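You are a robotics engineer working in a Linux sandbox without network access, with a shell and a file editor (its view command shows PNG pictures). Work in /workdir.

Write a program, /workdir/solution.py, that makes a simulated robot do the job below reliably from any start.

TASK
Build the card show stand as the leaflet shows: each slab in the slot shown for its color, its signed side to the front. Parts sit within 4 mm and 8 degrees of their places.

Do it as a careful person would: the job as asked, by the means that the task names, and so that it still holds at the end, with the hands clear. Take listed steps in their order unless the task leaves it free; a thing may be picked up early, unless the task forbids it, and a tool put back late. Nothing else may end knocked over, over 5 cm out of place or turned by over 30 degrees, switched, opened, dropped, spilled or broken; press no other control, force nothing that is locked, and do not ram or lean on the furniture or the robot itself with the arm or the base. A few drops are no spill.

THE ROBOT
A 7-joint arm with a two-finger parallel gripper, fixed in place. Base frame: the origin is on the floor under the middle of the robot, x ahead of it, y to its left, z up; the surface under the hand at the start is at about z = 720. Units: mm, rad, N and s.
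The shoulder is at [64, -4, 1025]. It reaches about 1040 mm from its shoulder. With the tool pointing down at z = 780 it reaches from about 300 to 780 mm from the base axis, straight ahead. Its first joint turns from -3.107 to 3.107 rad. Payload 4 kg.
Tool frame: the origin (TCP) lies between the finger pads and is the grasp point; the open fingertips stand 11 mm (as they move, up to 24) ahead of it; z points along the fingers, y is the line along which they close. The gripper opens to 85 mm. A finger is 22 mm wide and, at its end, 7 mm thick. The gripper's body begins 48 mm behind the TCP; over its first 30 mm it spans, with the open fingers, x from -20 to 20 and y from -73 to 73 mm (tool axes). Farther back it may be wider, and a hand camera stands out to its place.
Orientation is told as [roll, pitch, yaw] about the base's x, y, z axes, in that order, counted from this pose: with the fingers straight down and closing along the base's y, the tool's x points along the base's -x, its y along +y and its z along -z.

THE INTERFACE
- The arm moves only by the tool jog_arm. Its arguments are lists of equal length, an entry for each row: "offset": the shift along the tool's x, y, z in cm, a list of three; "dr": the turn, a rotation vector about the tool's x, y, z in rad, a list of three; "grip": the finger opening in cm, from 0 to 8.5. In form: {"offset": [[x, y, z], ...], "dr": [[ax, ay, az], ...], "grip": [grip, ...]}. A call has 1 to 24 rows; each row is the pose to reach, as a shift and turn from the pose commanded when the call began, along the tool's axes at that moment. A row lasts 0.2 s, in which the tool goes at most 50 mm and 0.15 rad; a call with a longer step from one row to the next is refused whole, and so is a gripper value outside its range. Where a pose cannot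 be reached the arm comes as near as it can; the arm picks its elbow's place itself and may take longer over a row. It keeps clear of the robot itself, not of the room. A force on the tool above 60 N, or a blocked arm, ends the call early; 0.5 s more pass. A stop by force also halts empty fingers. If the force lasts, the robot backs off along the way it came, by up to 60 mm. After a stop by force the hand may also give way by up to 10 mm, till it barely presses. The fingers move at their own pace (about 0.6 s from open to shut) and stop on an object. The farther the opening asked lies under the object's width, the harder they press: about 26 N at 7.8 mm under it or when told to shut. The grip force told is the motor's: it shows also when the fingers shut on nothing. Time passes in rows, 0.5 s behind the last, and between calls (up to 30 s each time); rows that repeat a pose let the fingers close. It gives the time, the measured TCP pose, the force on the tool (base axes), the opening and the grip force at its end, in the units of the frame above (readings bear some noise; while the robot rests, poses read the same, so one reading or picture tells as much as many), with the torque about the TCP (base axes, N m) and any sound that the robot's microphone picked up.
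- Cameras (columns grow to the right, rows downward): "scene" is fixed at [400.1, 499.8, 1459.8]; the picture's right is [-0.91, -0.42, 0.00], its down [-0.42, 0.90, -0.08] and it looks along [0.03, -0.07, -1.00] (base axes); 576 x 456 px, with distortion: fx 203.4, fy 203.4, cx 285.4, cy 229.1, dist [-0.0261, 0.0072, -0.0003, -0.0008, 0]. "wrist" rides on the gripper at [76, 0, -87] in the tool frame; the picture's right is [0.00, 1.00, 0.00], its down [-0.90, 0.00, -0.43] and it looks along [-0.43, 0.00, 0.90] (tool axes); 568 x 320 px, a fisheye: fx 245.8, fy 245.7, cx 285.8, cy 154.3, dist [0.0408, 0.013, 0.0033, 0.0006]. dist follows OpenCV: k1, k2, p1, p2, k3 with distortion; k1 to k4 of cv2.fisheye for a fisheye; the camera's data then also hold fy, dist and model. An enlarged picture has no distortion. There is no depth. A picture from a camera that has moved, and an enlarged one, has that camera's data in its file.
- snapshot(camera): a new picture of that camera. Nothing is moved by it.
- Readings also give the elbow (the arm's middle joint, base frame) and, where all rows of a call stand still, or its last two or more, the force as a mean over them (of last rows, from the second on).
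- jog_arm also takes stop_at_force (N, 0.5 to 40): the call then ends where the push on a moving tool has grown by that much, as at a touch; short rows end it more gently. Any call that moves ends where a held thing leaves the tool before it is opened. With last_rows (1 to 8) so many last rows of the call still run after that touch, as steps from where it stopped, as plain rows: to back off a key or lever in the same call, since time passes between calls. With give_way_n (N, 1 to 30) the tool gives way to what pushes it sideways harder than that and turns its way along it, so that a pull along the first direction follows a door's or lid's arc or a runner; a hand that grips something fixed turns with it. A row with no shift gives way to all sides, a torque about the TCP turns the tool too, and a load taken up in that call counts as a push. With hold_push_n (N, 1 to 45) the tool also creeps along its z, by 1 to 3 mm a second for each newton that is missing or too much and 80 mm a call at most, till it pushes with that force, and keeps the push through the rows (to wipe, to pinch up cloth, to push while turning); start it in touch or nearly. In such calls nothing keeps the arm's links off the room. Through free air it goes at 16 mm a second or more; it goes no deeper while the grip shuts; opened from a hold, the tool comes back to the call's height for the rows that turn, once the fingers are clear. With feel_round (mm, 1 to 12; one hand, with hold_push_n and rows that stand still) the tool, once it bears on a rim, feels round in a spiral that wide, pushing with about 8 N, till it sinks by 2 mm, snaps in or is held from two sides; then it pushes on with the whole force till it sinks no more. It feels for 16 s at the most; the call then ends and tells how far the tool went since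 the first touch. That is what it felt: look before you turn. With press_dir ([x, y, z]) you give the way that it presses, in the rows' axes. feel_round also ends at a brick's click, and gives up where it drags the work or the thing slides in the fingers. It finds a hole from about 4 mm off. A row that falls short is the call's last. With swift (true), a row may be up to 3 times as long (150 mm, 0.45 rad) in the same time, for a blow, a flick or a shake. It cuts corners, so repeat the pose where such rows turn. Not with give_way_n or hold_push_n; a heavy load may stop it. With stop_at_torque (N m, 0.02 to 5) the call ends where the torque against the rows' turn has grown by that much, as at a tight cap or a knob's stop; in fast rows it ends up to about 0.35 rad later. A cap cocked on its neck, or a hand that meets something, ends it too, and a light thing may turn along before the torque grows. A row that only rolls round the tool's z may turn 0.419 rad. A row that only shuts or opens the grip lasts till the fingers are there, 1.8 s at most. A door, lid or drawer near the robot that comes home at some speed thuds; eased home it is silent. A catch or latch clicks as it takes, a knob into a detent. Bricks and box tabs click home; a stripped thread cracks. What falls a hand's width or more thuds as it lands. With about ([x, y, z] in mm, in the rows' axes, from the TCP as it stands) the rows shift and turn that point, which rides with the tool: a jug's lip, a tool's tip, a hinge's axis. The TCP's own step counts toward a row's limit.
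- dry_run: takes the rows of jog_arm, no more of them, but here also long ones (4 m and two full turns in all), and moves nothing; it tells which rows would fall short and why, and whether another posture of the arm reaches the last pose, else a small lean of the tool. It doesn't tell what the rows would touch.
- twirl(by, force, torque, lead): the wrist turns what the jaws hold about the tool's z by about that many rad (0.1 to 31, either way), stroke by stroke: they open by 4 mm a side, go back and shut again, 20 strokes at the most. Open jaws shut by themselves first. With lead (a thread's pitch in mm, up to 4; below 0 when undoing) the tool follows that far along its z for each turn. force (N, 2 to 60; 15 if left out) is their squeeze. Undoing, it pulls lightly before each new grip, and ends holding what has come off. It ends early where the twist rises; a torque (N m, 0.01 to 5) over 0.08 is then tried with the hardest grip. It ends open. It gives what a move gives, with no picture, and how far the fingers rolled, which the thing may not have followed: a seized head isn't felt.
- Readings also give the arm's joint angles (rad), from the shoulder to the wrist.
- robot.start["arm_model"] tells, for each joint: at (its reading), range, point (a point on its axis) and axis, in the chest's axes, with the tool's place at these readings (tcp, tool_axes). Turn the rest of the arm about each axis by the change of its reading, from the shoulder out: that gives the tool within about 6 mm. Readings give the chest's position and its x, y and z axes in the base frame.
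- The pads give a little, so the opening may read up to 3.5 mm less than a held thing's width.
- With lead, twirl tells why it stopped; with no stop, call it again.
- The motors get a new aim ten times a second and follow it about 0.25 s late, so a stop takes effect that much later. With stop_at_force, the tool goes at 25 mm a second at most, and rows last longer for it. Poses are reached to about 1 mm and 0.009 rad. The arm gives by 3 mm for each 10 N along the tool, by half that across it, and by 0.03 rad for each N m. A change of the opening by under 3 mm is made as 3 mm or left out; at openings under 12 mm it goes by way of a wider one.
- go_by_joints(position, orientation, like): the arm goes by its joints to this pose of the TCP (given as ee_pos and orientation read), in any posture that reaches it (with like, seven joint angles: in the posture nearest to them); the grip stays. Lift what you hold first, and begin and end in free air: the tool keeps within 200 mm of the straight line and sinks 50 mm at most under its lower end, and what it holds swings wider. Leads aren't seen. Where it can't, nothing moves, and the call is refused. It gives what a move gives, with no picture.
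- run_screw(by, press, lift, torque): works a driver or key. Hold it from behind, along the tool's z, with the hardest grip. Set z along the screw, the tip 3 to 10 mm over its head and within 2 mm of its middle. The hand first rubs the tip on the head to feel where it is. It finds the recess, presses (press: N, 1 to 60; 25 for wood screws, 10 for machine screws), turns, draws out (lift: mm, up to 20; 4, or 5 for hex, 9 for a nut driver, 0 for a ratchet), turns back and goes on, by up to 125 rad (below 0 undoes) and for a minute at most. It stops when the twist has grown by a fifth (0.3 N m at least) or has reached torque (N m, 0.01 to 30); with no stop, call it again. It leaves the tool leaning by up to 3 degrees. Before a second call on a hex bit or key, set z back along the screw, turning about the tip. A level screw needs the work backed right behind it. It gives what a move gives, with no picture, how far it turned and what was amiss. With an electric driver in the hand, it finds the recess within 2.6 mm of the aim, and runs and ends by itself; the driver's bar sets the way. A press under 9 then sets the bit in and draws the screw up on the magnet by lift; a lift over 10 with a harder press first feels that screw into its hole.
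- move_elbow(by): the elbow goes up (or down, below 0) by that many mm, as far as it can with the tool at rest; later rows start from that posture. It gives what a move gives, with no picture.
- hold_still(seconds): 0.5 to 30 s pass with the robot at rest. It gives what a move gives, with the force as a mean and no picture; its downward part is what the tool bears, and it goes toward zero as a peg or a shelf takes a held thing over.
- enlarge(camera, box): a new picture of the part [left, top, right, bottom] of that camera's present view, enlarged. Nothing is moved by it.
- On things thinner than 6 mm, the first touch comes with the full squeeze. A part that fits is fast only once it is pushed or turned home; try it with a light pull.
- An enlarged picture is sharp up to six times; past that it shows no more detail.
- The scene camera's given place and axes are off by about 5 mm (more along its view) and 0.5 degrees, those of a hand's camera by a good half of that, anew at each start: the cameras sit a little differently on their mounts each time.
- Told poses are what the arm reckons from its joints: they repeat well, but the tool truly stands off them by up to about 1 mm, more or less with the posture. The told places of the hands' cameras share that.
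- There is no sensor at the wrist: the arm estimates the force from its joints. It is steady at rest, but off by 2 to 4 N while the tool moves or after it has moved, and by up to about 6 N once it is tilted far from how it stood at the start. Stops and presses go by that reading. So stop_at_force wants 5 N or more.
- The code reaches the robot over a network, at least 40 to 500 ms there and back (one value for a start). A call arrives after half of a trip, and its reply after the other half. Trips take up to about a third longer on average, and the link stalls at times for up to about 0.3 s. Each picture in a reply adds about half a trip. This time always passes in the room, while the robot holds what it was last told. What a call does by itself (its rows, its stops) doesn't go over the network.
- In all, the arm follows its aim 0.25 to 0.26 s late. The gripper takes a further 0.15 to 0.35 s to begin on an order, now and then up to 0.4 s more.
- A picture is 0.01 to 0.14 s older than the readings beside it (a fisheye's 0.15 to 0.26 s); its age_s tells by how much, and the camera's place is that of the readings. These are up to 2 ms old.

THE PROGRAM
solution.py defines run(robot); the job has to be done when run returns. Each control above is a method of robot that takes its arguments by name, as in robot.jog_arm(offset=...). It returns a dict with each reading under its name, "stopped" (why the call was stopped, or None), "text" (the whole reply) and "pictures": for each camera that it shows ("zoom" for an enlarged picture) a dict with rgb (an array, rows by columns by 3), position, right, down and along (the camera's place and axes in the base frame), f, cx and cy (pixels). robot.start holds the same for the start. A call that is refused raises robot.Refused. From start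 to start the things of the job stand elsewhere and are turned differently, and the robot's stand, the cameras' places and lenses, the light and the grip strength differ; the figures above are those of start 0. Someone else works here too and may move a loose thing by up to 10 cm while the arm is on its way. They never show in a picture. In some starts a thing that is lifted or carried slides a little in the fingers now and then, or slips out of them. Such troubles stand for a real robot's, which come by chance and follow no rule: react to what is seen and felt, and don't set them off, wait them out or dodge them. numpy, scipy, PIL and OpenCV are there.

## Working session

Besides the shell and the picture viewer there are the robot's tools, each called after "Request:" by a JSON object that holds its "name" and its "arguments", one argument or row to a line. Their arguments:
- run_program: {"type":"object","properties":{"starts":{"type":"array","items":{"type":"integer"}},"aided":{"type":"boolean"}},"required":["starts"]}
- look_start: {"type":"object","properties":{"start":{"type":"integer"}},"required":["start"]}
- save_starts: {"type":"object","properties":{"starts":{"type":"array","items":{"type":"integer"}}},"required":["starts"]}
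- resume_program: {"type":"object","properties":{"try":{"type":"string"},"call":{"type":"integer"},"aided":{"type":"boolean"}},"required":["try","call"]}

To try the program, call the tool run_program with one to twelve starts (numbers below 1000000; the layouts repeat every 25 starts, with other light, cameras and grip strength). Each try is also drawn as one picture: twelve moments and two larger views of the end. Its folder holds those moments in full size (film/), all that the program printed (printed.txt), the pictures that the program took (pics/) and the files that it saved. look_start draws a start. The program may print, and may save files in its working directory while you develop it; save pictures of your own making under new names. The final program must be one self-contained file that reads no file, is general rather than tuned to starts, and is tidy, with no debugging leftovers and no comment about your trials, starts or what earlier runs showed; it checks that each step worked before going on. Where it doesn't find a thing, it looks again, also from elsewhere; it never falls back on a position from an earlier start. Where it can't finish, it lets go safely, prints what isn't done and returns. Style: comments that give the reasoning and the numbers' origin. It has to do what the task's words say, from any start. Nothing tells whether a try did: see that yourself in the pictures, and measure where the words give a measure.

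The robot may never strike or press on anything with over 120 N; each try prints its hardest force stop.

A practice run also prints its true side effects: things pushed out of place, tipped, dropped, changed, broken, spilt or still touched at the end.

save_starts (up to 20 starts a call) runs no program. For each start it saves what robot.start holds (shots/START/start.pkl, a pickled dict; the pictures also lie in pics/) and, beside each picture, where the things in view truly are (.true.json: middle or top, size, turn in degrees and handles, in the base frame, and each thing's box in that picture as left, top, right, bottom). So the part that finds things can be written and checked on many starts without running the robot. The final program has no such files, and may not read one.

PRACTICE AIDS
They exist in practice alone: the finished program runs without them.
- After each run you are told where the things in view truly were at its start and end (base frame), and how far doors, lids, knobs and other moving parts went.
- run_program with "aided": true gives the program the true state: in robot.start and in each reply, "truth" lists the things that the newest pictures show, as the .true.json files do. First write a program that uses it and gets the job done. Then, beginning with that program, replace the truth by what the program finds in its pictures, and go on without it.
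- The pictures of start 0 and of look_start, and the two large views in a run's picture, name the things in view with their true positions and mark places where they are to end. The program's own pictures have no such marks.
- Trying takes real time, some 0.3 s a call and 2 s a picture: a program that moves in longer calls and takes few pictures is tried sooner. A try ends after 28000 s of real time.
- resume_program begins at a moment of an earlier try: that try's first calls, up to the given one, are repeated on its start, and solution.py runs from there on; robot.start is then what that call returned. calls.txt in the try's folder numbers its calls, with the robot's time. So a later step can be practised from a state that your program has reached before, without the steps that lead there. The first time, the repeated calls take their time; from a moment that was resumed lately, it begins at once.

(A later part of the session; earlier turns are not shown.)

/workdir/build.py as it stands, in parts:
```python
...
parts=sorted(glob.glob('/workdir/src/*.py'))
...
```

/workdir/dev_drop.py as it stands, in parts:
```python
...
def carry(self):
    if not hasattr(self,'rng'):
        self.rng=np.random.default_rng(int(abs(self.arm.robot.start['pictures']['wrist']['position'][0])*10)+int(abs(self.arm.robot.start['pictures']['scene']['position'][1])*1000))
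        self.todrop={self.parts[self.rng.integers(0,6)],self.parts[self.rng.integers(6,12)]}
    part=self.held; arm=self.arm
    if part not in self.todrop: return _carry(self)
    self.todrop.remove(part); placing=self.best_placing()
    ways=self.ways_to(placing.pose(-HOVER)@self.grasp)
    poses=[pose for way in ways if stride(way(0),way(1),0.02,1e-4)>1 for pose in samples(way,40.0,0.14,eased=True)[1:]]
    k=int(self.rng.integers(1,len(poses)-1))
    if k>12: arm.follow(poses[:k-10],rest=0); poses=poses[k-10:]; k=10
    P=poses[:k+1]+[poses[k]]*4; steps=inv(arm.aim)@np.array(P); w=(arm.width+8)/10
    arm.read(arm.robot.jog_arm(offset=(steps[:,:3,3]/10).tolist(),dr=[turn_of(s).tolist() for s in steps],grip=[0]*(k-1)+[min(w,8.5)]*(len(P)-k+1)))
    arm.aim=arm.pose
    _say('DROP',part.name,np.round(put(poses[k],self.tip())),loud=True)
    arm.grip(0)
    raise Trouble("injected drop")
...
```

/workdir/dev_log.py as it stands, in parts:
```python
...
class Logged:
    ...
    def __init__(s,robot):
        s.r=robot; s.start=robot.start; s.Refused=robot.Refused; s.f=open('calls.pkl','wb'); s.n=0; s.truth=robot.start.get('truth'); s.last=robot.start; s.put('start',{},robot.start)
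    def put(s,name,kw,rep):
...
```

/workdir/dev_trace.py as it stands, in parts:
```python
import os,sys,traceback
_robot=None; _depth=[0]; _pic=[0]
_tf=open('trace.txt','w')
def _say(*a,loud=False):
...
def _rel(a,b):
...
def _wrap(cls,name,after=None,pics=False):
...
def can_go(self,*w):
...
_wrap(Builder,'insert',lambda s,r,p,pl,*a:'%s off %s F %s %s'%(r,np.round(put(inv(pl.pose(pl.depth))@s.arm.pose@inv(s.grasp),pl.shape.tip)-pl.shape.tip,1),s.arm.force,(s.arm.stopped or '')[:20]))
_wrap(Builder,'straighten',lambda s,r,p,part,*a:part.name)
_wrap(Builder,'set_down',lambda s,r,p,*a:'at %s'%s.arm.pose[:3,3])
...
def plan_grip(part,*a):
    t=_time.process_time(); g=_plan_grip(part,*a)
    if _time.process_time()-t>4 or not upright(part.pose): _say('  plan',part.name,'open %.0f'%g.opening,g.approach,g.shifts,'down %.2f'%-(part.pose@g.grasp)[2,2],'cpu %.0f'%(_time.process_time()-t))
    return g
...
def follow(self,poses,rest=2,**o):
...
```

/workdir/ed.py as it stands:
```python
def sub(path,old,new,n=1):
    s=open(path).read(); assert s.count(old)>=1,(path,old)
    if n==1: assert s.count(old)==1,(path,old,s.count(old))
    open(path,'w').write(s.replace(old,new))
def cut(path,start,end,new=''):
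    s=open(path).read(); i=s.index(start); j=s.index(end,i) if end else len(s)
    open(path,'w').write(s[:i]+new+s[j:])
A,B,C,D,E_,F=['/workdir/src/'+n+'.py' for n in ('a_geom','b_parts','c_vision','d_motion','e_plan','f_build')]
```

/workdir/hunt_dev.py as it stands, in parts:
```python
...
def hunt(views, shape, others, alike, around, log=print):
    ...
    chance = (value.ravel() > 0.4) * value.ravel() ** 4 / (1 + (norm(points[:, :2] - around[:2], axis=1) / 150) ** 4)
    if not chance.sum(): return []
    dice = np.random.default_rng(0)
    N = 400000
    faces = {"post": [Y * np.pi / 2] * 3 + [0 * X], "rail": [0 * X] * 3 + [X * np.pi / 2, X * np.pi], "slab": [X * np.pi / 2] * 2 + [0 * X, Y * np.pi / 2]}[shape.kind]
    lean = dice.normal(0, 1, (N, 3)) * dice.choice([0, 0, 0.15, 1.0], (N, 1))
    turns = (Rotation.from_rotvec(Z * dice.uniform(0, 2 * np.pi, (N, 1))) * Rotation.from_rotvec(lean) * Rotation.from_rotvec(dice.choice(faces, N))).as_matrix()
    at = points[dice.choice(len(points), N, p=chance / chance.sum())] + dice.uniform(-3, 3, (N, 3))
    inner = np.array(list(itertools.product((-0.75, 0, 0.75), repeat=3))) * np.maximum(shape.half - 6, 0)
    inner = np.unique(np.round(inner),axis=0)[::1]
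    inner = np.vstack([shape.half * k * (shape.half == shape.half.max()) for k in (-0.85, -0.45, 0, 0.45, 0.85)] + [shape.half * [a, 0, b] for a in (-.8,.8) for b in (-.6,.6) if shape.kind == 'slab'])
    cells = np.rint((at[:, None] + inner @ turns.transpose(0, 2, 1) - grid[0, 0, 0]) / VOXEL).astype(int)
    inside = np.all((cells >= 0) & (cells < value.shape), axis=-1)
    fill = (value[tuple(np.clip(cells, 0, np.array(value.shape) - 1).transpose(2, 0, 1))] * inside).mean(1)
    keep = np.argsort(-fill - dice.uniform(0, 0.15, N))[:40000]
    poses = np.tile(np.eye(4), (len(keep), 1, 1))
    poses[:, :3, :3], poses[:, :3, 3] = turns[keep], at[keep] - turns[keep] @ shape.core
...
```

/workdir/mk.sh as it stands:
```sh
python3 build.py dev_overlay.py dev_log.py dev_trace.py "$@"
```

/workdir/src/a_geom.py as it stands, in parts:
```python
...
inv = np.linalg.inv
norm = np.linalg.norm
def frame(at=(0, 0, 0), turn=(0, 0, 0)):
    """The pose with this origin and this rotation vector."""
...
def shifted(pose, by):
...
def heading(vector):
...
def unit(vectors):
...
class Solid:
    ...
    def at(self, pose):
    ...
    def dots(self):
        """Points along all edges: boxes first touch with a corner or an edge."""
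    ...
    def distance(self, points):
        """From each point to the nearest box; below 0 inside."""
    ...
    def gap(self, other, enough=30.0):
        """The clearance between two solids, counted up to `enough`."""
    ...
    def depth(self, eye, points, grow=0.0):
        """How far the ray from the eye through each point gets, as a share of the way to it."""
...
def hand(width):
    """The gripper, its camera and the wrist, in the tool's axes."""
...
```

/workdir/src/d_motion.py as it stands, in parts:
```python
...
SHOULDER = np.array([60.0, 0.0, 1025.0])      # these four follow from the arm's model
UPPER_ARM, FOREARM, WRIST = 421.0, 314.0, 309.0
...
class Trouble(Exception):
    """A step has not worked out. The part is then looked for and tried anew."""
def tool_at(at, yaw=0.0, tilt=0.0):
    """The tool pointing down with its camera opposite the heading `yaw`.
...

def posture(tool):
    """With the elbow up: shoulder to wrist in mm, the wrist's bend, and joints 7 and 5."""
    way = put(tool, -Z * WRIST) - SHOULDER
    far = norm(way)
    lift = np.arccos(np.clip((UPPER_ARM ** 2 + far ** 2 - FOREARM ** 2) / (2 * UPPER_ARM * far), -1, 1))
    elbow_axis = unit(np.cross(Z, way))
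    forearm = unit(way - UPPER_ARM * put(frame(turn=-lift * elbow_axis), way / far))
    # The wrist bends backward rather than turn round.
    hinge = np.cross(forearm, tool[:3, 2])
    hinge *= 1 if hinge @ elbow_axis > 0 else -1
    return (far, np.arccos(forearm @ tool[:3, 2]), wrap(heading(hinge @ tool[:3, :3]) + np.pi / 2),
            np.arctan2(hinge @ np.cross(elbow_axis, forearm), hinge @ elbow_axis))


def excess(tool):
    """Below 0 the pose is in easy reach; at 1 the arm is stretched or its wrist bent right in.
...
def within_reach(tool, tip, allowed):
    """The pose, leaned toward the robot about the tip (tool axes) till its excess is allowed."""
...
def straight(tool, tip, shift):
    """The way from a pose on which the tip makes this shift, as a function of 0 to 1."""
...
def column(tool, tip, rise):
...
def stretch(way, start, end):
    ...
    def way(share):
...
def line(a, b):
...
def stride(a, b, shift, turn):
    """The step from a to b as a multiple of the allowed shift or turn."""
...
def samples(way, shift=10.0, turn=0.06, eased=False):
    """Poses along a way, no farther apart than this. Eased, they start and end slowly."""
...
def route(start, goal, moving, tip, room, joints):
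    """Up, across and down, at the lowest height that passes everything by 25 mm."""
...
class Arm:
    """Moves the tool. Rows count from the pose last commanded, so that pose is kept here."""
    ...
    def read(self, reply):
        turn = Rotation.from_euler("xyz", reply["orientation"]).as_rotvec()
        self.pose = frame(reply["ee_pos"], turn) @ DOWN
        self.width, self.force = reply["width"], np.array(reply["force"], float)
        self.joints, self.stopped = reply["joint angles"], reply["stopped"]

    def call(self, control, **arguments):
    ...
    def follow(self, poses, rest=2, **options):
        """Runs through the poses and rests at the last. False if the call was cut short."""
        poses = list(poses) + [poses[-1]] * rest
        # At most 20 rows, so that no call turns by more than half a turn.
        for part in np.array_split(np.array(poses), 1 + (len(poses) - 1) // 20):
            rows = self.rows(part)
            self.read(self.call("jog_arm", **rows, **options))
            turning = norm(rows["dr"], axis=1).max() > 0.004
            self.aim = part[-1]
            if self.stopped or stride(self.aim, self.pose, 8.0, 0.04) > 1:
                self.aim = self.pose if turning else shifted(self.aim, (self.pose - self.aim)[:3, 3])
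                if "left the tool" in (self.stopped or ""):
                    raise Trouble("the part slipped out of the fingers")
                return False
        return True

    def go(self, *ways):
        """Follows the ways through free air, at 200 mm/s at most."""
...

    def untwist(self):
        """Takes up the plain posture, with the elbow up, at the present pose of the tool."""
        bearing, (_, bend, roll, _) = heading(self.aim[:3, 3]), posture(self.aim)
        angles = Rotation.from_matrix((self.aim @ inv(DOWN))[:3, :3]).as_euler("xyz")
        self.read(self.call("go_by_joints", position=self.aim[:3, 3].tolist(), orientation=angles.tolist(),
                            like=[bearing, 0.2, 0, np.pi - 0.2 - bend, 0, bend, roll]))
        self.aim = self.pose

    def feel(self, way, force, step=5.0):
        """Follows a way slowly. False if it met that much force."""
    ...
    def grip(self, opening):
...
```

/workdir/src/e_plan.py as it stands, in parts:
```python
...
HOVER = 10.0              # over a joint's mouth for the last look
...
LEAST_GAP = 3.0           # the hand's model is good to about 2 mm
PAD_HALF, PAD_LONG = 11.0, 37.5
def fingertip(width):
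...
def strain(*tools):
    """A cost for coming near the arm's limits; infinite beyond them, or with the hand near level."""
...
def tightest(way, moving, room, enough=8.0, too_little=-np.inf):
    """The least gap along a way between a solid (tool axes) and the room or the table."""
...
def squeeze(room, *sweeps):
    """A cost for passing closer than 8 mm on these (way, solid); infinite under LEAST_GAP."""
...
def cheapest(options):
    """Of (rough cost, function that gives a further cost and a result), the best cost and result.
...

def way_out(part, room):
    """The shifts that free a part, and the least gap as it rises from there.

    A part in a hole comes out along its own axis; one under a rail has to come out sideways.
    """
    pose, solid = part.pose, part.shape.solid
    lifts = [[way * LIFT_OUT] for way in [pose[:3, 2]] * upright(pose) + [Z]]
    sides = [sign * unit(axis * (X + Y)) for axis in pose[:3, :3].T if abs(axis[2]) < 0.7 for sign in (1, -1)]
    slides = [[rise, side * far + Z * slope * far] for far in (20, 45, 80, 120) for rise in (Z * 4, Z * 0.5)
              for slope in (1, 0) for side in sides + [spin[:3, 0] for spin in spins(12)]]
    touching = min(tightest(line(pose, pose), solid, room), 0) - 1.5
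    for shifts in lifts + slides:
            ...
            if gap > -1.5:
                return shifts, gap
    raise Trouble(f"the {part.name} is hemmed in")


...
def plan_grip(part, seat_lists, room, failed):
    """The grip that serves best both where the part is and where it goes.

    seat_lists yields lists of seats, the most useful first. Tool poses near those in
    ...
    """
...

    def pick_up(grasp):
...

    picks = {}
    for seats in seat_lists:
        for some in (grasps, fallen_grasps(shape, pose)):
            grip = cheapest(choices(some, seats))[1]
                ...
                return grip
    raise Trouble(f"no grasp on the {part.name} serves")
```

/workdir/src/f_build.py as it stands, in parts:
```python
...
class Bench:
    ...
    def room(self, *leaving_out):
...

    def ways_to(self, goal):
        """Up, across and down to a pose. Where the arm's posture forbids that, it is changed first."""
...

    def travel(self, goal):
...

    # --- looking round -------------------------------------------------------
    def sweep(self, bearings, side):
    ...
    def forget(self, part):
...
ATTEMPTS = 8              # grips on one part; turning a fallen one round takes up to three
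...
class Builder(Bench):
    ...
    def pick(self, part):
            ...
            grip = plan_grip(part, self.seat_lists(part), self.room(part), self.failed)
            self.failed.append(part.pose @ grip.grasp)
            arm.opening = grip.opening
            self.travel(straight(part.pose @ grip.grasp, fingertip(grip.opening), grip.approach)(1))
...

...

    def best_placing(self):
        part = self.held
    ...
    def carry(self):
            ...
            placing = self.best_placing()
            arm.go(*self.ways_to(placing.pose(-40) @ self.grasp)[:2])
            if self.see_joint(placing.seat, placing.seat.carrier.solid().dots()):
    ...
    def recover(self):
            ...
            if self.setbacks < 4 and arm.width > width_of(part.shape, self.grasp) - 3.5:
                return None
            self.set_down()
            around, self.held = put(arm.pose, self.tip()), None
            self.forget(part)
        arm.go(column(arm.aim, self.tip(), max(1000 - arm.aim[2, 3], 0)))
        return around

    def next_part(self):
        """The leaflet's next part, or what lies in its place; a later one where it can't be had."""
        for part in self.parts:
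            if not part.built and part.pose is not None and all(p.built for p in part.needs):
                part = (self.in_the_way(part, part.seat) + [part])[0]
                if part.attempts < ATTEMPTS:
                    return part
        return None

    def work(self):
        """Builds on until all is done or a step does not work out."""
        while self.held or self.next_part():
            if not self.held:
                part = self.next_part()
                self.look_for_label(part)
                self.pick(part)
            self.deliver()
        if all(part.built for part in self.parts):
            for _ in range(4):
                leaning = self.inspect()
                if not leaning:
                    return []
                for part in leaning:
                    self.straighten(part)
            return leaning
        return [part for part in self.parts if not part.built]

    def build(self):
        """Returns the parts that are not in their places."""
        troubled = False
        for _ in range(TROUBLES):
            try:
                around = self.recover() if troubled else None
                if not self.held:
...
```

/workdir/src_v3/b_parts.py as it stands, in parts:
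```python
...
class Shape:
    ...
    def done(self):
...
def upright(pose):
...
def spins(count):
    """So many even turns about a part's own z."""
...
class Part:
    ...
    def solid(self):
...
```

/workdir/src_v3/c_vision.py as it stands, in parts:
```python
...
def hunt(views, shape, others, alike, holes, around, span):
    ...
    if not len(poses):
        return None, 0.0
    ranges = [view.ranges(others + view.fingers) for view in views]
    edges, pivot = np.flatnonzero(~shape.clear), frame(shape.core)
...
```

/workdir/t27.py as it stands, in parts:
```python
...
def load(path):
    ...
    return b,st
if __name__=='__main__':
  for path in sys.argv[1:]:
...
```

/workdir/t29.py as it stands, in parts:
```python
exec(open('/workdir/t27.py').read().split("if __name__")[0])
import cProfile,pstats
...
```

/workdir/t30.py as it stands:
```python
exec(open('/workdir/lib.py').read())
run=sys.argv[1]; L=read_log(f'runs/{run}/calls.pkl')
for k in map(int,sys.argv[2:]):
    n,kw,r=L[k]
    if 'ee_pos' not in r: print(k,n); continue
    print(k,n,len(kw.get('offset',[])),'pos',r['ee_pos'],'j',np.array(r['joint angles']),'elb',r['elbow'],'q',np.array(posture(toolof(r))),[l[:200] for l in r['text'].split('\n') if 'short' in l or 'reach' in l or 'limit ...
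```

```bash
cd /workdir && python3 - <<'E'
from ed import *
sub(E_,'''    A part in a hole comes out along its own axis; one under a rail has to come out sideways.
''','''    A part in a hole comes out along its own axis; one under a rail has to come out sideways.
    The shifts are None for a part that is hemmed in.
''')
sub(E_,'''    raise Trouble(f"the {part.name} is hemmed in")
''','''    return None, 0.0
''')
sub(E_,'''    """The grip that serves best both where the part is and where it goes.
''','''    """The grip that serves best both where the part is and where it goes; None if none does.
''')
sub(E_,'''    for seats in seat_lists:
        for some in''','''    for seats in seat_lists if shifts else []:
        for some in''')
sub(E_,'''    raise Trouble(f"no grasp on the {part.name} serves")
''','''    return None


def plan_drag(part, room, failed):
    """How the shut fingertips can draw a part that can't be gripped nearer and into the open.

    Returns the tool's pose on the part, the point that touches it (tool axes) and the shift.
    """
    shape, pose, shut = part.shape, part.pose, hand(0)
    middle, half = put(pose, shape.middle), shape.high - shape.middle
    spots = np.unique(np.array(list(itertools.product((-0.6, 0, 0.6), repeat=3))) * half * (half > 16), axis=0)
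    spots, sky = put(pose, shape.middle + spots), middle + Z * 5000
    spots = sky + (spots - sky) * part.solid().depth(sky, spots)[:, None]
    # Between the things that stand on the table there is surely table.
    table = cv2.convexHull(np.vstack([room.dots(), part.solid().dots()])[:, :2].astype(np.float32))

    def work_out(tool, tip, shift):
        raised = shifted(tool, Z * 5)
        return squeeze(room, (straight(raised, tip, shift), shut), (column(raised, tip, 130), shut),
                       (column(shifted(raised, shift), tip, 130), shut)), (tool, tip, shift)

    def options():
        for spin, far in itertools.product(spins(16), (50, 100)):
            shift = spin[:3, 0] * far
            if cv2.pointPolygonTest(table, tuple((middle + shift)[:2]), True) < 20:
                continue
            lifted, there = shifted(pose, Z * 5), shifted(pose, shift + Z * 5)
            jam = -min(tightest(line(lifted, there), shape.solid, room), 0)
            above = put(there, shape.solid.dots()[::10]) + Z * np.array([45, 90, 135])[:, None, None]
            cost = (jam / 5 + far / 300 + max(norm((middle + shift)[:2]) - 650, 0) / 60
                    - min(room.distance(above.reshape(-1, 3)).min(), 45) / 15)
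            for spot, yaw, tilt in itertools.product(spots, np.arange(8) * np.pi / 4, (0, -0.35, 0.35, -0.7, 0.7)):
                tip = fingertip(0) - X * PAD_HALF * np.sign(tilt)
                tool = tool_at(spot, yaw, tilt) @ frame(-tip)
                # Drawn from its leading end, a part keeps its heading.
                rough = (cost + 0.5 * abs(tilt) - (spot - middle) @ unit(shift) / 150
                         + 0.7 * sum(stride(tool, other, 15, 0.3) < 1 for other in failed))
                if excess(tool) <= 1:
                    yield rough + strain(tool, shifted(tool, shift)), functools.partial(work_out, tool, tip, shift)

    return cheapest(options())[1]
''')
sub(F,'''            self.failed.append(part.pose @ grip.grasp)
''','''            if grip is None:
                self.drag(part)
                raise Trouble(f"the {part.name} could not be gripped where it was")
            self.failed.append(part.pose @ grip.grasp)
''')
sub(F,'''    def best_placing(self):''','''    def drag(self, part):
        """Draws a fallen part to where it may be gripped. Gives the part up if that can't be done."""
        arm = self.arm
        plan = None if part.shape.tip[2] < 0 and upright(part.pose) else plan_drag(part, self.room(part), self.failed)
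        if plan is None:
            part.attempts = ATTEMPTS
            return
        tool, tip, shift = plan
        self.failed.append(tool)
        arm.opening, way = 0, column(tool, tip, 30)
        self.travel(way(1))
        self.forget(part)
        arm.feel(stretch(way, 1, -0.3), 7, step=3.0)
        arm.follow(samples(straight(arm.aim, tip, shift), 6.0, 0.03), hold_push_n=10,
                   press_dir=(-arm.aim[2, :3]).tolist())
        arm.aim = arm.pose

    def best_placing(self):''')
sub(F,"plan = None if part.shape.tip[2] < 0 and upright(part.pose) else plan_drag(part, self.room(part), self.failed)","in_hole = part.shape.kind != \"rail\" and upright(part.pose)\n        plan = None if in_hole else plan_drag(part, self.room(part), self.failed)")
sub('/workdir/dev_trace.py',"    if _time.process_time()-t>4 or not upright(part.pose):","    if g is None: _say('  no grip',part.name,'cpu %.0f'%(_time.process_time()-t),loud=True)\n    elif _time.process_time()-t>4 or not upright(part.pose):")
sub('/workdir/dev_trace.py',"_wrap(Builder,'straighten'","_wrap(Builder,'drag',lambda s,r,p,part,*a:'%s to %s F %s'%(part.name,s.arm.pose[:3,3],s.arm.force))\n_wrap(Builder,'straighten'")
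E
cat > t32.py <<'E'
exec(open('/workdir/t27.py').read().split("if __name__")[0])
for t in (0.5,-0.5): print(t,[put(tool_at((0,0,0),0,t),fingertip(0)+s*X*11)[2] for s in (-np.sign(t),np.sign(t))])
for path,k in (('runs/019_start59/state_230_pick.pkl',4),('runs/019_start57/state_445_pick.pkl',9)):
    b,st=load(path); part=b.parts[k]; print(part.name,put(part.pose,part.shape.middle))
    t=time.time(); r=plan_drag(part,b.room(part),[])
    print(r and (put(r[0],r[1]),r[0][:3,2],r[2]),time.time()-t)
E
python3 t32.py
cat > mkres.py <<'E'
import pickle,sys,base64
# dev: resume from a saved state.  mkres.py state.pkl
s=base64.b64encode(open(sys.argv[1],'rb').read()).decode()
open('dev_resume.py','w').write('''
import base64
_ST=pickle.loads(base64.b64decode("%s"))
def _ainit(self,robot):
    self.robot=robot; self.read(robot.hold_still(seconds=0.5)); self.aim=self.pose; self.opening=0 if _ST['held'] else min(self.width,85); self.mount=_ST['mount']; self.gain=_ST['gain']
Arm.__init__=_ainit
_binit=Builder.__init__
def _b(self,robot):
    _binit(self,robot); self.calibrated=True; self.grasp=_ST['grasp']
    for p in [self.base,self.rack,self.foam]+self.parts:
        p.pose,p.built=_ST['poses'][p.name]
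        if p.name==_ST['held']: self.held=p
Builder.__init__=_b
_sv=Builder.survey
def _s(self,around):
    Builder.survey=_sv
    if %r: _sv(self,self.arm.pose[:3,3])
Builder.survey=_s
'''%(s,'survey' in sys.argv[1]))
E
sed -i "s/^_robot=None;/_robot=None;/" dev_trace.py; sed -i "s/s.last=robot.start;/s.last=dict(robot.start); s.last.setdefault('time',0);/" dev_log.py
```

```text
0.5 [np.float64(-26.5430808782923), np.float64(-15.995719028999837)]
-0.5 [np.float64(-26.543080878292297), np.float64(-15.99571902899983)]
right short post [420.34 430.06 757.52]
None 8.689340353012085
blue slab [881.71 161.55 738.32]
(array([841.75, 185.13, 750.77]), array([ 0.24,  0.24, -0.94]), array([-19.13,  46.19,   0.  ])) 1.3063151836395264
```

```bash
cd /workdir && python3 - <<'E'
from ed import *
sub(E_,"itertools.product(spots, np.arange(8) * np.pi / 4, (0, -0.35, 0.35, -0.7, 0.7)):","itertools.product(spots, np.arange(16) * np.pi / 8, np.arange(-3, 4) / 3):")
sub(E_,'''    def work_out(tool, tip, shift):
        raised = shifted(tool, Z * 5)
        return squeeze(room, (straight(raised, tip, shift), shut), (column(raised, tip, 130), shut),
                       (column(shifted(raised, shift), tip, 130), shut)), (tool, tip, shift)
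''','''    touches = []
    for spot, yaw, tilt in itertools.product(spots, np.arange(16) * np.pi / 8, np.arange(-3, 4) / 3):
        tip = fingertip(0) - X * PAD_HALF * np.sign(tilt)
        tool = tool_at(spot, yaw, tilt) @ frame(-tip)
        cost = 0.5 * abs(tilt) + strain(tool) + 0.7 * sum(stride(tool, other, 15, 0.3) < 1 for other in failed)
        if cost < np.inf and shut.at(shifted(tool, Z * 5)).gap(room, LEAST_GAP) >= LEAST_GAP:
            touches.append((cost, spot, tool, tip))

    def work_out(tool, tip, shift):
        start, end = shifted(tool, Z * 5), shifted(tool, shift + Z * 5)
        sweeps = [(way, shut) for way in (line(start, end), column(start, tip, 130), column(end, tip, 130))]
        return strain(end) + squeeze(room, *sweeps), (tool, tip, shift)
''')
cut(E_,"            for spot, yaw, tilt in itertools.product(spots, np.arange(16) * np.pi / 8, np.arange(-3, 4) / 3):\n                tip =","    return cheapest(options())",'''            for more, spot, tool, tip in touches:
                # Drawn by its leading end, a part keeps its heading.
                yield (cost + more - (spot - middle) @ unit(shift) / 150,
                       functools.partial(work_out, tool, tip, shift))

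''')
sub(E_,"itertools.product((-0.6, 0, 0.6), repeat=3)","itertools.product((-0.75, 0, 0.75), repeat=3)")
E
python3 t32.py
```

```text
0.5 [np.float64(-26.5430808782923), np.float64(-15.995719028999837)]
-0.5 [np.float64(-26.543080878292297), np.float64(-15.99571902899983)]
right short post [420.34 430.06 757.52]
None 2.0291457176208496
blue slab [881.71 161.55 738.32]
(array([879.31, 219.54, 730.23]), array([ 0.57, -0.24, -0.79]), array([-35.36,  35.36,   0.  ])) 0.766040563583374
```

```bash
cd /workdir && cat > t33.py <<'E'
exec(open('/workdir/t27.py').read().split("if __name__")[0])
b,st=load('runs/019_start59/state_230_pick.pkl'); part=b.parts[4]; room=b.room(part)
print(put(inv(b.base.pose)@part.pose,np.outer([-15,0,50,68],Z)))
_c=cheapest
def cheapest(o):
    o=list(o); print(len(o),len({f.args[0].tobytes() for c,f in o}),{tuple(np.round(put(inv(b.base.pose)@f.args[0],f.args[1]))) for c,f in o}); return _c(o)
print(plan_drag(part,room,[]))
E
python3 t33.py
```

```text
[[-132.64   18.73   14.01]
 [-118.44   23.56   14.05]
 [ -71.11   39.66   14.2 ]
 [ -54.07   45.45   14.25]]
154 7 {(np.float64(-65.0), np.float64(42.0), np.float64(20.0))}
None
```

```bash
cd /workdir && python3 - <<'E'
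from ed import *
cut(E_,"    def work_out(tool, tip, shift):","    def options():",'''    def work_out(tool, tip, shift):
        # The hand comes down where the drag ends, and reaches in over the part.
        over = shifted(tool, Z * (part.solid().dots()[:, 2].max() + 8 - put(tool, tip)[2]))
        start, end, entry = shifted(tool, Z * 5), shifted(tool, shift + Z * 5), shifted(over, shift)
        ways = [line(start, end), line(entry, over), line(over, start), column(end, tip, 150)]
        return strain(end, over) + squeeze(room, *((way, shut) for way in ways)), (over, tool, shift)

''')
sub(E_,"    Returns the tool's pose on the part, the point that touches it (tool axes) and the shift.","    Returns the tool's poses over the part and on it, and the shift.")
cut(F,"        tool, tip, shift = plan","        arm.aim = arm.pose\n",'''        over, tool, shift = plan
        self.failed.append(tool)
        arm.opening = 0
        self.travel(shifted(over, shift))
        self.forget(part)
        if arm.feel(line(arm.aim, over), 10):
            arm.feel(line(over, shifted(tool, -Z * 8)), 7, step=3.0)
            arm.follow(samples(line(arm.aim, shifted(arm.aim, shift)), 6.0), hold_push_n=10,
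                       press_dir=(-arm.aim[2, :3]).tolist())
''')
sub(F,"        arm.aim = arm.pose\n","            arm.aim = arm.pose\n")
E
sed -i 's/print(r and (put(r\[0\],r\[1\]),r\[0\]\[:3,2\],r\[2\])/print(r and (put(r[1],fingertip(0)),r[1][:3,2],r[2])/' t32.py; python3 t32.py; sed -n '/def drag/,/def best_pl/p' src/f_build.py; python3 mkres.py runs/019_start59/state_230_pick.pkl; sh mk.sh dev_resume.py
```

```text
0.5 [np.float64(-26.5430808782923), np.float64(-15.995719028999837)]
-0.5 [np.float64(-26.543080878292297), np.float64(-15.99571902899983)]
right short post [420.34 430.06 757.52]
(array([445.09, 415.39, 772.48]), array([ 0.32,  0.78, -0.54]), array([  -0., -100.,    0.])) 1.2286005020141602
blue slab [881.71 161.55 738.32]
(array([887.3 , 216.23, 737.04]), array([ 0.57, -0.24, -0.79]), array([-35.36,  35.36,   0.  ])) 0.8644402027130127
    def drag(self, part):
        """Draws a fallen part to where it may be gripped. Gives the part up if that can't be done."""
        arm = self.arm
        in_hole = part.shape.kind != "rail" and upright(part.pose)
        plan = None if in_hole else plan_drag(part, self.room(part), self.failed)
        if plan is None:
            part.attempts = ATTEMPTS
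            return
        over, tool, shift = plan
        self.failed.append(tool)
        arm.opening = 0
        self.travel(shifted(over, shift))
        self.forget(part)
        if arm.feel(line(arm.aim, over), 10):
            arm.feel(line(over, shifted(tool, -Z * 8)), 7, step=3.0)
            arm.follow(samples(line(arm.aim, shifted(arm.aim, shift)), 6.0), hold_push_n=10,
                       press_dir=(-arm.aim[2, :3]).tolist())
            arm.aim = arm.pose

    def best_placing(self):
2507 lines
```

Request:
{"name": "resume_program", "arguments": {
  "try": "019_start59",
  "call": 230,
  "aided": true
}}

```text
start 59: the program ran to its end; ended at 1909 s after 613 calls; force stops 0; side effects: none; picture: runs/021_start59/film.png
truly, at the start (base frame, mm): display base middle [439.0, 334.0, 732.0], turned -61.0 degrees; short post middle [278.0, 600.0, 766.0], turned -49.0 degrees; short post middle [239.0, 646.0, 766.0], turned -49.0 degrees; slotted rail middle [158.0, 537.0, 751.0], turned -49.0 degrees; tall post middle [317.0, 555.0, 799.0], turned -49.0 degrees; tall post middle [200.0, 691.0, 799.0], turned -49.0 degrees; slotted rail middle [209.0, 581.0, 751.0], turned -49.0 degrees; autograph slab middle [666.0, 11.0, 794.0], turned -65.0 degrees; autograph slab middle [682.0, 133.0, 794.0], turned 115.0 degrees; autograph slab middle [607.0, -16.0, 794.0], turned 115.0 degrees; autograph slab middle [725.0, 39.0, 794.0], turned -65.0 degrees; autograph slab middle [564.0, 79.0, 794.0], turned -65.0 degrees; autograph slab middle [623.0, 106.0, 794.0], turned -65.0 degrees; foam block middle [209.0, 580.0, 730.0], turned -49.0 degrees
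truly, at the end (base frame, mm): display base middle [439.0, 334.0, 732.0], turned -61.0 degrees; short post middle [389.0, 423.0, 770.0], turned -150.0 degrees; short post middle [424.0, 434.0, 754.0], turned 47.0 degrees; slotted rail middle [490.0, 362.0, 870.0], turned 119.0 degrees; tall post middle [440.0, 452.0, 803.0], turned -151.0 degrees; tall post middle [540.0, 272.0, 803.0], turned -151.0 degrees; slotted rail middle [189.0, 596.0, 751.0], turned -47.0 degrees; autograph slab middle [367.0, 343.0, 797.0], turned -60.0 degrees; autograph slab middle [410.0, 267.0, 797.0], turned -60.0 degrees; autograph slab middle [607.0, -16.0, 794.0], turned 115.0 degrees; autograph slab middle [725.0, 39.0, 794.0], turned -65.0 degrees; autograph slab middle [468.0, 400.0, 934.0], turned -61.0 degrees; autograph slab middle [512.0, 323.0, 934.0], turned -61.0 degrees
 was cut short (out of reach)  w 85.1 F [-1.7, -1.9, -1.7] 
Trying again: a move was cut short (out of reach).
  634 #64   no grip right short post cpu 6
  679 #71 TROUBLE in pick the right short post could not be gripped where it was  w 0.0 F [-1.6, 7.8, 11.3] 
Trying again: the right short post could not be gripped where it was.
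  709 #92 TROUBLE in survey a move was cut short (out of reach)  w 84.8 F [-0.5, -1.4, -2.2] 
Trying again: a move was cut short (out of reach).
  793 #130   no grip right short post cpu 7
  850 #141 TROUBLE in pick the right short post could not be gripped where it was  w 0.0 F [6.4, -5.1, 9.1] 
Trying again: the right short post could not be gripped where it was.
  945 #184   no grip right short post cpu 5
  996 #195 TROUBLE in pick the right short post could not be gripped where it was  w 0.0 F [5.6, -6.1, 10.7] 
Trying again: the right short post could not be gripped where it was.
 1091 #241   no grip right short post cpu 5
 1126 #247 TROUBLE in pick the right short post could not be gripped where it was  w 0.0 F [5.4, -5.5, 9.0] 
Trying again: the right short post could not be gripped where it was.
 1137 #251 TROUBLE in recover a move was cut short (out of reach)  w 0.0 F [1.1, -2.7, 0.8] 
Trying again: a move was cut short (out of reach).
 1160 #266 TROUBLE in survey a move was cut short (out of reach)  w 84.8 F [-0.4, 0.8, -1.1] 
Trying again: a move was cut short (out of reach).
 1238 #304   no grip right short post cpu 4
 1274 #310 TROUBLE in pick the right short post could not be gripped where it was  w 0.0 F [4.1, -5.2, 10.1] 
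Trying again: the right short post could not be gripped where it was.
 1294 #322 TROUBLE in survey a move was cut short (out of reach)  w 84.8 F [-1.9, 0.0, -2.6] 
Trying again: a move was cut short (out of reach).
 1378 #363   no grip right short post cpu 5
 1425 #374 TROUBLE in pick the right short post could not be gripped where it was  w 0.0 F [3.4, -6.4, 11.0] 
Trying again: the right short post could not be gripped where it was.
 1514 #416   no grip right short post cpu 5
 1561 #427 TROUBLE in pick the right short post could not be gripped where it was  w 0.0 F [3.4, -5.8, 9.1] 
Trying again: the right short post could not be gripped where it was.
 1571 #431 TROUBLE in recover a move was cut short (out of reach)  w 0.0 F [0.9, -2.3, 2.0] 
Trying again: a move was cut short (out of reach).
Not done: right short post, middle rail, green slab, blue slab
 1909 #613 done, real 1702 s, cpu 400 s
```

```bash
cd /workdir; grep -E "can_go|cut short  |drag|find_fallen" runs/021_start59/trace.txt | cut -c1-330 | head -24; grep -n -m3 "" runs/021_start59/calls.txt | cut -c1-100; python3 t30.py 021_start59 3 4 5 6 7 8 9 10 11 12 | cut -c1-250
```

```text
  494 #2   can_go True every row is in reach [ 0.29  0.91 -1.6   1.84  1.37  1.49  1.4 ]
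  521 #8   cut short  F [-0.2  6.9 10.1] w 0.0 [-13.9  -3.4  12.9] [  7  23 -10] []
  521 #8 drag right short post to [437.4 299.6 764.9] F [-0.2  6.9 10.1]  cpu 1
  542 #22   cut short  F [-0.4  0.  -1.4] w 85.1 [-3.5  5.4  6.8] [15 -8 14] []
  569 #44   can_go False would fall short: row 12, 13, 14, 15, 16, 17 (row 12: joint 6, 7 at its end (1 is at the shoulder); short by 5.0 mm and 1.431 rad; another posture of the arm reaches the  [ 0.96  1.   -1.41  0.54  0.92  1.92  1.26]
  616 #54   can_go False would fall short: row 13, 14, 15 (row 13: the arm would meet the robot's body; short by 3.0 mm and 1.431 rad; another posture of the arm reaches the last pose) [ 0.64  0.56  0.27  1.52 -0.7   1.16 -1.27]
  634 #64 find_fallen rip:421,431,757/-130/90  cpu 35
  679 #71   cut short  F [-1.6  7.8 11.3] w 0.0 [-5.9 -4.9 15.4] [11 22 -3] []
  679 #71 drag right short post to [441.7 313.8 768.2] F [-1.6  7.8 11.3]  cpu 1
  683 #73   cut short  F [ 0.6 -2.2 -0.5] w 0.0 [-7.5  4.5  2.3] [ -9 -17   6] []
  706 #91   cut short  F [ 0.  -0.6 -2.4] w 84.8 [-3.8  8.7  2.1] [18  3 16] []
  774 #120   can_go False would fall short: row 13, 14, 15 (row 13: the arm would meet the robot's body; short by 3.0 mm and 1.431 rad; another posture of the arm reaches the last pose) [ 0.47  0.57 -0.    1.53 -0.57  1.08 -1.36]
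  793 #130 find_fallen rip:421,435,754/-156/91  cpu 42
  793 #131   can_go False would fall short: row 13, 14, 15, 16, 17, 18 (row 13: joint 6, 7 at its end (1 is at the shoulder); short by 2.0 mm and 1.309 rad; another posture of the arm reaches the  [ 0.62  0.67 -0.62  1.29  0.53  1.25  1.85]
  850 #141   cut short  F [ 6.4 -5.1  9.1] w 0.0 [-8.9 -2.8 41.5] [5 7 1] []
  850 #141 drag right short post to [334.4 522.9 745.4] F [ 6.4 -5.1  9.1]  cpu 1
  854 #143   cut short  F [-1.1 -2.1 -0.9] w 0.0 [-6.6  3.1  3.7] [-4 -8 -4] []
  857 #145   can_go False would fall short: row 14, 15, 16 (row 14: joint 6 at its end (1 is at the shoulder); short by 6.0 mm and 3.229 rad; another posture of the arm reaches the last pose) [ 1.32  0.84  0.21  0.78  0.15  1.66 -1.94]
  927 #174   can_go False would fall short: row 13, 14, 15 (row 13: the arm would meet the robot's body; short by 3.0 mm and 1.431 rad; another posture of the arm reaches the last pose) [ 0.56  0.57  0.14  1.53 -0.65  1.11 -1.31]
  945 #184 find_fallen rip:422,434,754/-111/90  cpu 37
  945 #185   can_go False would fall short: row 13, 14, 15, 16, 17, 18 (row 13: joint 6, 7 at its end (1 is at the shoulder); short by 4.0 mm and 1.501 rad; another posture of the arm reaches the  [ 0.6   0.69 -0.67  1.29  0.57  1.26  1.83]
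  996 #195   cut short  F [ 5.6 -6.1 10.7] w 0.0 [-20.9  -3.1  33.3] [8 2 8] []
  996 #195 drag right short post to [327.1 532.1 745.1] F [ 5.6 -6.1 10.7]  cpu 2
 1003 #199   can_go False would fall short: row 14, 15, 16 (row 14: joint 6 at its end (1 is at the shoulder); short by 6.0 mm and 3.456 rad; another posture of the arm reaches the last pose) [ 1.43  1.02  0.21  0.57  0.41  1.86 -2.01]
1:1 3.2 s jog_arm
2:2 3.5 s enlarge
3:3 6.0 s jog_arm
3 jog_arm 15 pos [414.8, 327.1, 965.2] j [-0.41  1.21 -1.85  2.27  1.79  1.03 -0.3 ] elb [413.0, -168.1, 1181.0] q [317.21   0.44  -0.12   1.32] []
4 jog_arm 14 pos [437.8, 296.5, 802.4] j [-0.64  1.9  -1.57  2.35  2.35  0.94 -0.63] elb [374.9, -247.1, 893.9] q [290.5    1.09   0.15   0.91] []
5 jog_arm 11 pos [438.0, 349.1, 802.4] j [-0.46  1.92 -1.6   2.31  2.44  1.03 -0.73] elb [412.0, -185.0, 886.0] q [305.33   1.07   0.09   0.77] []
6 jog_arm 11 pos [437.9, 396.7, 802.2] j [-0.3   1.93 -1.62  2.24  2.5   1.08 -0.8 ] elb [435.0, -130.0, 885.0] q [324.97   1.02   0.03   0.65] []
7 jog_arm 10 pos [439.3, 395.2, 783.6] j [-0.33  1.94 -1.55  2.23  2.57  1.03 -0.82] elb [430.0, -138.0, 880.1] q [327.77   1.07   0.07   0.64] []
8 jog_arm 20 pos [437.4, 299.6, 764.9] j [-0.68  1.94 -1.4   2.32  2.51  0.81 -0.65] elb [361.9, -254.9, 879.8] q [300.59   1.19   0.25   0.88] []
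9 hold_still 0 pos [437.4, 299.6, 764.9] j [-0.68  1.94 -1.4   2.32  2.51  0.81 -0.65] elb [361.9, -254.9, 879.8] q [300.59   1.19   0.25   0.88] []
10 jog_arm 6 pos [439.4, 297.0, 799.6] j [-0.64  1.84 -1.49  2.35  2.42  0.86 -0.71] elb [380.0, -252.0, 920.0] q [291.2    1.1    0.17   0.9 ] []
11 jog_arm 10 pos [441.6, 300.5, 994.6] j [-0.63  1.32 -1.88  2.27  1.79  0.8  -0.74] elb [380.1, -250.9, 1134.0] q [318.61   0.78  -0.66   1.4 ] []
12 dry_run
```

```bash
cd /workdir && python3 - <<'E'
from ed import *
cut(E_,"def plan_drag(",None,'''def plan_push(part, room, failed):
    """How the shut fingers can push a part that can't be gripped nearer and into the open.

    Returns the tool's poses behind the part and at the end of the push, or None.
    """
    shape, pose, solid, shut = part.shape, part.pose, part.solid(), hand(0)
    middle, half = put(pose, shape.middle), shape.high - shape.middle
    aims = put(pose, shape.middle + 0.6 * np.vstack([0 * half, np.diag(half)[half > 16], -np.diag(half)[half > 16]]))
    # Between the things that stand on the table there is surely table.
    table = cv2.convexHull(np.vstack([room.dots(), solid.dots()])[:, :2].astype(np.float32))

    def work_out(first, last):
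        # The fingertips come nearer to what the part lies on than to anything else.
        start, end = shifted(first, Z * LEAST_GAP), shifted(last, Z * LEAST_GAP)
        down = column(start, fingertip(0), 150)
        cost = squeeze(room, (line(end, start), shut), (down, shut))
        return cost if cost == np.inf or tightest(down, shut, solid, 2) > 1 else np.inf, (first, last)

    def touches(shift):
        behind, along = middle - shift * 1000, unit(shift)
        for spot in behind + (aims - behind) * solid.depth(behind, aims)[:, None]:
            # A push beside the part's middle turns it more than it shifts it.
            cost = norm(np.cross(spot - middle, along)) / 60
            spot = np.r_[spot[:2], max(spot[2] - 8, solid.dots()[:, 2].min() + 1.5)] - along * 18
            for yaw, tilt in itertools.product(heading(along) + np.arange(8) * np.pi / 4, np.arange(-3, 4) / 3):
                first = tool_at(spot, yaw, tilt) @ frame(X * PAD_HALF * np.sign(tilt) - fingertip(0))
                last = shifted(first, shift + along * 8)
                again = sum(stride(first, other, 15, 0.6) < 1 for other in failed)
                yield (cost + again + 0.5 * abs(tilt) + strain(first, last),
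                       functools.partial(work_out, first, last))

    options = []
    for side, far in itertools.product(sideways(pose), (40, 90)):
        shift = side * far
        if cv2.pointPolygonTest(table, tuple((middle + shift)[:2]), True) > 20:
            jam = -min(tightest(line(shifted(pose, Z * 3), shifted(pose, shift + Z * 3)), shape.solid, room), 0)
            above = solid.dots()[::10] + shift + Z * np.array([45, 90, 135])[:, None, None]
            cramped = 45 - min(room.distance(above.reshape(-1, 3)).min(), 45)
            remote = max(norm((middle + shift)[:2]) - 650, 0)
            options.append((jam / 3 + cramped / 20 + remote / 40 + far / 300,
                            lambda shift=shift: cheapest(touches(shift))))
    return cheapest(options)[1]
''')
cut(E_,"    sides = [sign * unit(","    touching = min",'''    slides = [[Z * rise, (side + Z * slope) * far] for far, rise, slope, side
              in itertools.product((20, 45, 80, 120), (4, 0.5), (1, 0), sideways(pose))]
''')
sub(E_,"def way_out(part, room):",'''def sideways(pose):
    """Level directions: those along a part's own axes, and twelve more."""
    own = [sign * unit(axis * (X + Y)) for axis in pose[:3, :3].T if abs(axis[2]) < 0.7 for sign in (1, -1)]
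    return own + [spin[:3, 0] for spin in spins(12)]


def way_out(part, room):''')
cut(F,"    def drag(self","    def best_placing",'''    def push(self, part):
        """Pushes a fallen part to where it may be gripped. Gives the part up if that can't be done."""
        arm, in_hole = self.arm, part.shape.kind != "rail" and upright(part.pose)
        plan = None if in_hole else plan_push(part, self.room(part), self.failed)
        if plan is None:
            part.attempts = ATTEMPTS
            return
        first, last = plan
        self.failed.append(first)
        arm.opening, above = 0, shifted(first, Z * 30)
        self.travel(above)
        self.forget(part)
        arm.feel(line(arm.aim, first), 7, step=3.0)
        behind = arm.aim
        arm.feel(line(behind, last @ inv(first) @ behind), 10)
        arm.go(line(arm.aim, shifted(behind, Z * LEAST_GAP)))

''')
sub(F,"self.drag(part)","self.push(part)")
sub('/workdir/dev_trace.py',"_wrap(Builder,'drag'","_wrap(Builder,'push'")
cut(F,"    def ways_to(self, goal):","    # --- looking round",'''    def cross_to(self, goal):
        """Goes up and across to over a pose. Returns the way down to it."""
        arm, tip = self.arm, self.tip()
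        moving = hand(arm.width if self.held else arm.opening) + self.load()
        ways = route(arm.aim, goal, moving, tip, self.room(), arm.joints)
        if not arm.can_go(*ways):
            # The posture is changed over the finished stand's top (1002), by more than the tool may sink.
            bearing = heading(arm.aim[:3, 3])
            hub = tool_at((380 * np.cos(bearing), 380 * np.sin(bearing), 1080), bearing + np.pi) @ frame(-tip)
            arm.go(*route(arm.aim, hub, moving, tip, self.room(), arm.joints))
            arm.untwist()
            ways = route(arm.aim, goal, moving, tip, self.room(), arm.joints)
            if not arm.can_go(*ways):
                raise Trouble("a pose is out of reach")
        arm.go(*ways[:2])
        arm.raise_elbow()
        return ways[2]

    def travel(self, goal):
        self.arm.go(self.cross_to(within_reach(goal, self.tip(), 1)))

''')
sub(F,"arm.go(*self.ways_to(placing.pose(-40) @ self.grasp)[:2])","self.cross_to(placing.pose(-40) @ self.grasp)")
cut(D,'def posture(tool):','    # The wrist bends backward','''def elbow_for(tool):
    """The elbow's highest place for this pose of the tool, its axis, and the wrist's place."""
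    way = put(tool, -Z * WRIST) - SHOULDER
    lift = np.arccos(np.clip((UPPER_ARM ** 2 + way @ way - FOREARM ** 2) / (2 * UPPER_ARM * norm(way)), -1, 1))
    axis = unit(np.cross(Z, way))
    upper_arm = UPPER_ARM * (np.cos(lift) * unit(way) + np.sin(lift) * np.cross(unit(way), axis))
    return SHOULDER + upper_arm, axis, SHOULDER + way


def posture(tool):
    """With the elbow up: shoulder to wrist in mm, the wrist's bend, and joints 7 and 5."""
    elbow, elbow_axis, wrist = elbow_for(tool)
    far, forearm = norm(wrist - SHOULDER), unit(wrist - elbow)
''')
sub(D,'''self.joints, self.stopped = reply["joint angles"], reply["stopped"]''','''self.joints, self.elbow = reply["joint angles"], reply["elbow"]
        self.stopped, self.fell_short = reply["stopped"], "out of reach" in reply["text"]''')
sub(D,"if self.stopped or stride(self.aim, self.pose, 8.0, 0.04) > 1:","if self.stopped or stride(self.aim, self.pose, 6.0, 0.035) > (1 if self.fell_short else 4):")
sub(D,'''    def untwist(self):''','''    def raise_elbow(self):
        """As the hand turns, the elbow swings out and sinks, toward the things on the table."""
        sunk = elbow_for(self.aim)[0][2] - self.elbow[2]
        if sunk > 40:
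            self.read(self.call("move_elbow", by=float(sunk - 10)))

    def untwist(self):''')
sub('/workdir/dev_drop.py',"ways=self.ways_to(placing.pose(-HOVER)@self.grasp)","ways=route(arm.aim,placing.pose(-HOVER)@self.grasp,hand(arm.width)+self.load(),self.tip(),self.room(),arm.joints)")
open('/workdir/dev_trace.py','a').write('''
_re=Arm.raise_elbow
def raise_elbow(self):
    e,p=self.elbow,self.pose; _re(self)
    if e!=self.elbow and _robot.n<90: _say('  elbow',e[2],self.elbow[2],'%.0f'%elbow_for(self.aim)[0][2],_rel(p,self.pose),_rel(self.aim,self.pose),self.stopped)
Arm.raise_elbow=raise_elbow
''')
E
cat > t32.py <<'E'
exec(open('/workdir/t27.py').read().split("if __name__")[0])
print(np.array(posture(tool_at((400,200,900),2.0,0.3))),elbow_for(tool_at((400,200,900),2.0,0.3)))
for path,k in (('runs/019_start59/state_230_pick.pkl',4),('runs/019_start57/state_445_pick.pkl',9)):
    b,st=load(path); part=b.parts[k]; print(part.name,put(part.pose,part.shape.middle))
    t=time.time(); r=plan_push(part,b.room(part),[])
    print(r and (put(r[0],fingertip(0)),r[0][:3,2],(r[1]-r[0])[:3,3]),time.time()-t)
E
python3 t32.py; sh mk.sh dev_resume.py
```

```text
[447.53   0.97  -2.11   0.35] (array([ 191.74,  123.47, 1405.32]), array([-0.68,  0.73,  0.  ]), array([ 362.  ,  283.03, 1195.2 ]))
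right short post [420.34 430.06 757.52]
None 11.632923364639282
blue slab [881.71 161.55 738.32]
(array([952.08,  96.23, 728.31]), array([ 0.6 , -0.16, -0.79]), array([-49.  ,  84.87,   0.  ])) 2.4986977577209473
2528 lines
```

```bash
cd /workdir && ls && wc -l src/*.py && cat mk.sh build.py
```

```text
Z0.pkl
build.py
cal0.npy
cal0.py
cal1.py
cam.py
dev_drop.py
dev_extra.py
dev_log.py
dev_overlay.py
dev_resume.py
dev_trace.py
dev_x.py
drops.pkl
drops.py
ed.py
held.pkl
hunt_dev.py
lib.py
meas.py
mk.sh
mkres.py
montage.py
mot.py
o1.txt
o2.txt
pics
prof
runs
shots
solution.py
src
src_v1
src_v2
src_v3
start0
t1.py
t10.py
t11.py
t12.py
t13.py
t14.py
t15.py
t16.py
t17.py
t18.py
t19.py
t2.py
t20.py
t21.py
t22.py
t23.py
t24.py
t25.py
t26.py
t27.py
t28.py
t29.py
t3.py
t30.py
t31.py
t32.py
t33.py
t4.py
t5.py
t6.py
t7.py
t8.py
t9.py
truthsum.py
x1.py
   224 src/a_geom.py
   208 src/b_parts.py
   565 src/c_vision.py
   267 src/d_motion.py
   354 src/e_plan.py
   732 src/f_build.py
  2350 total
python3 build.py dev_overlay.py dev_log.py dev_trace.py "$@"
import sys,glob
parts=sorted(glob.glob('/workdir/src/*.py'))
s=''.join(open(p).read() for p in parts)
for extra in sys.argv[1:]: s+='\n\n'+open(extra).read()
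open('/workdir/solution.py','w').write(s)
compile(s,'solution.py','exec'); print(len(s.splitlines()),'lines')
```

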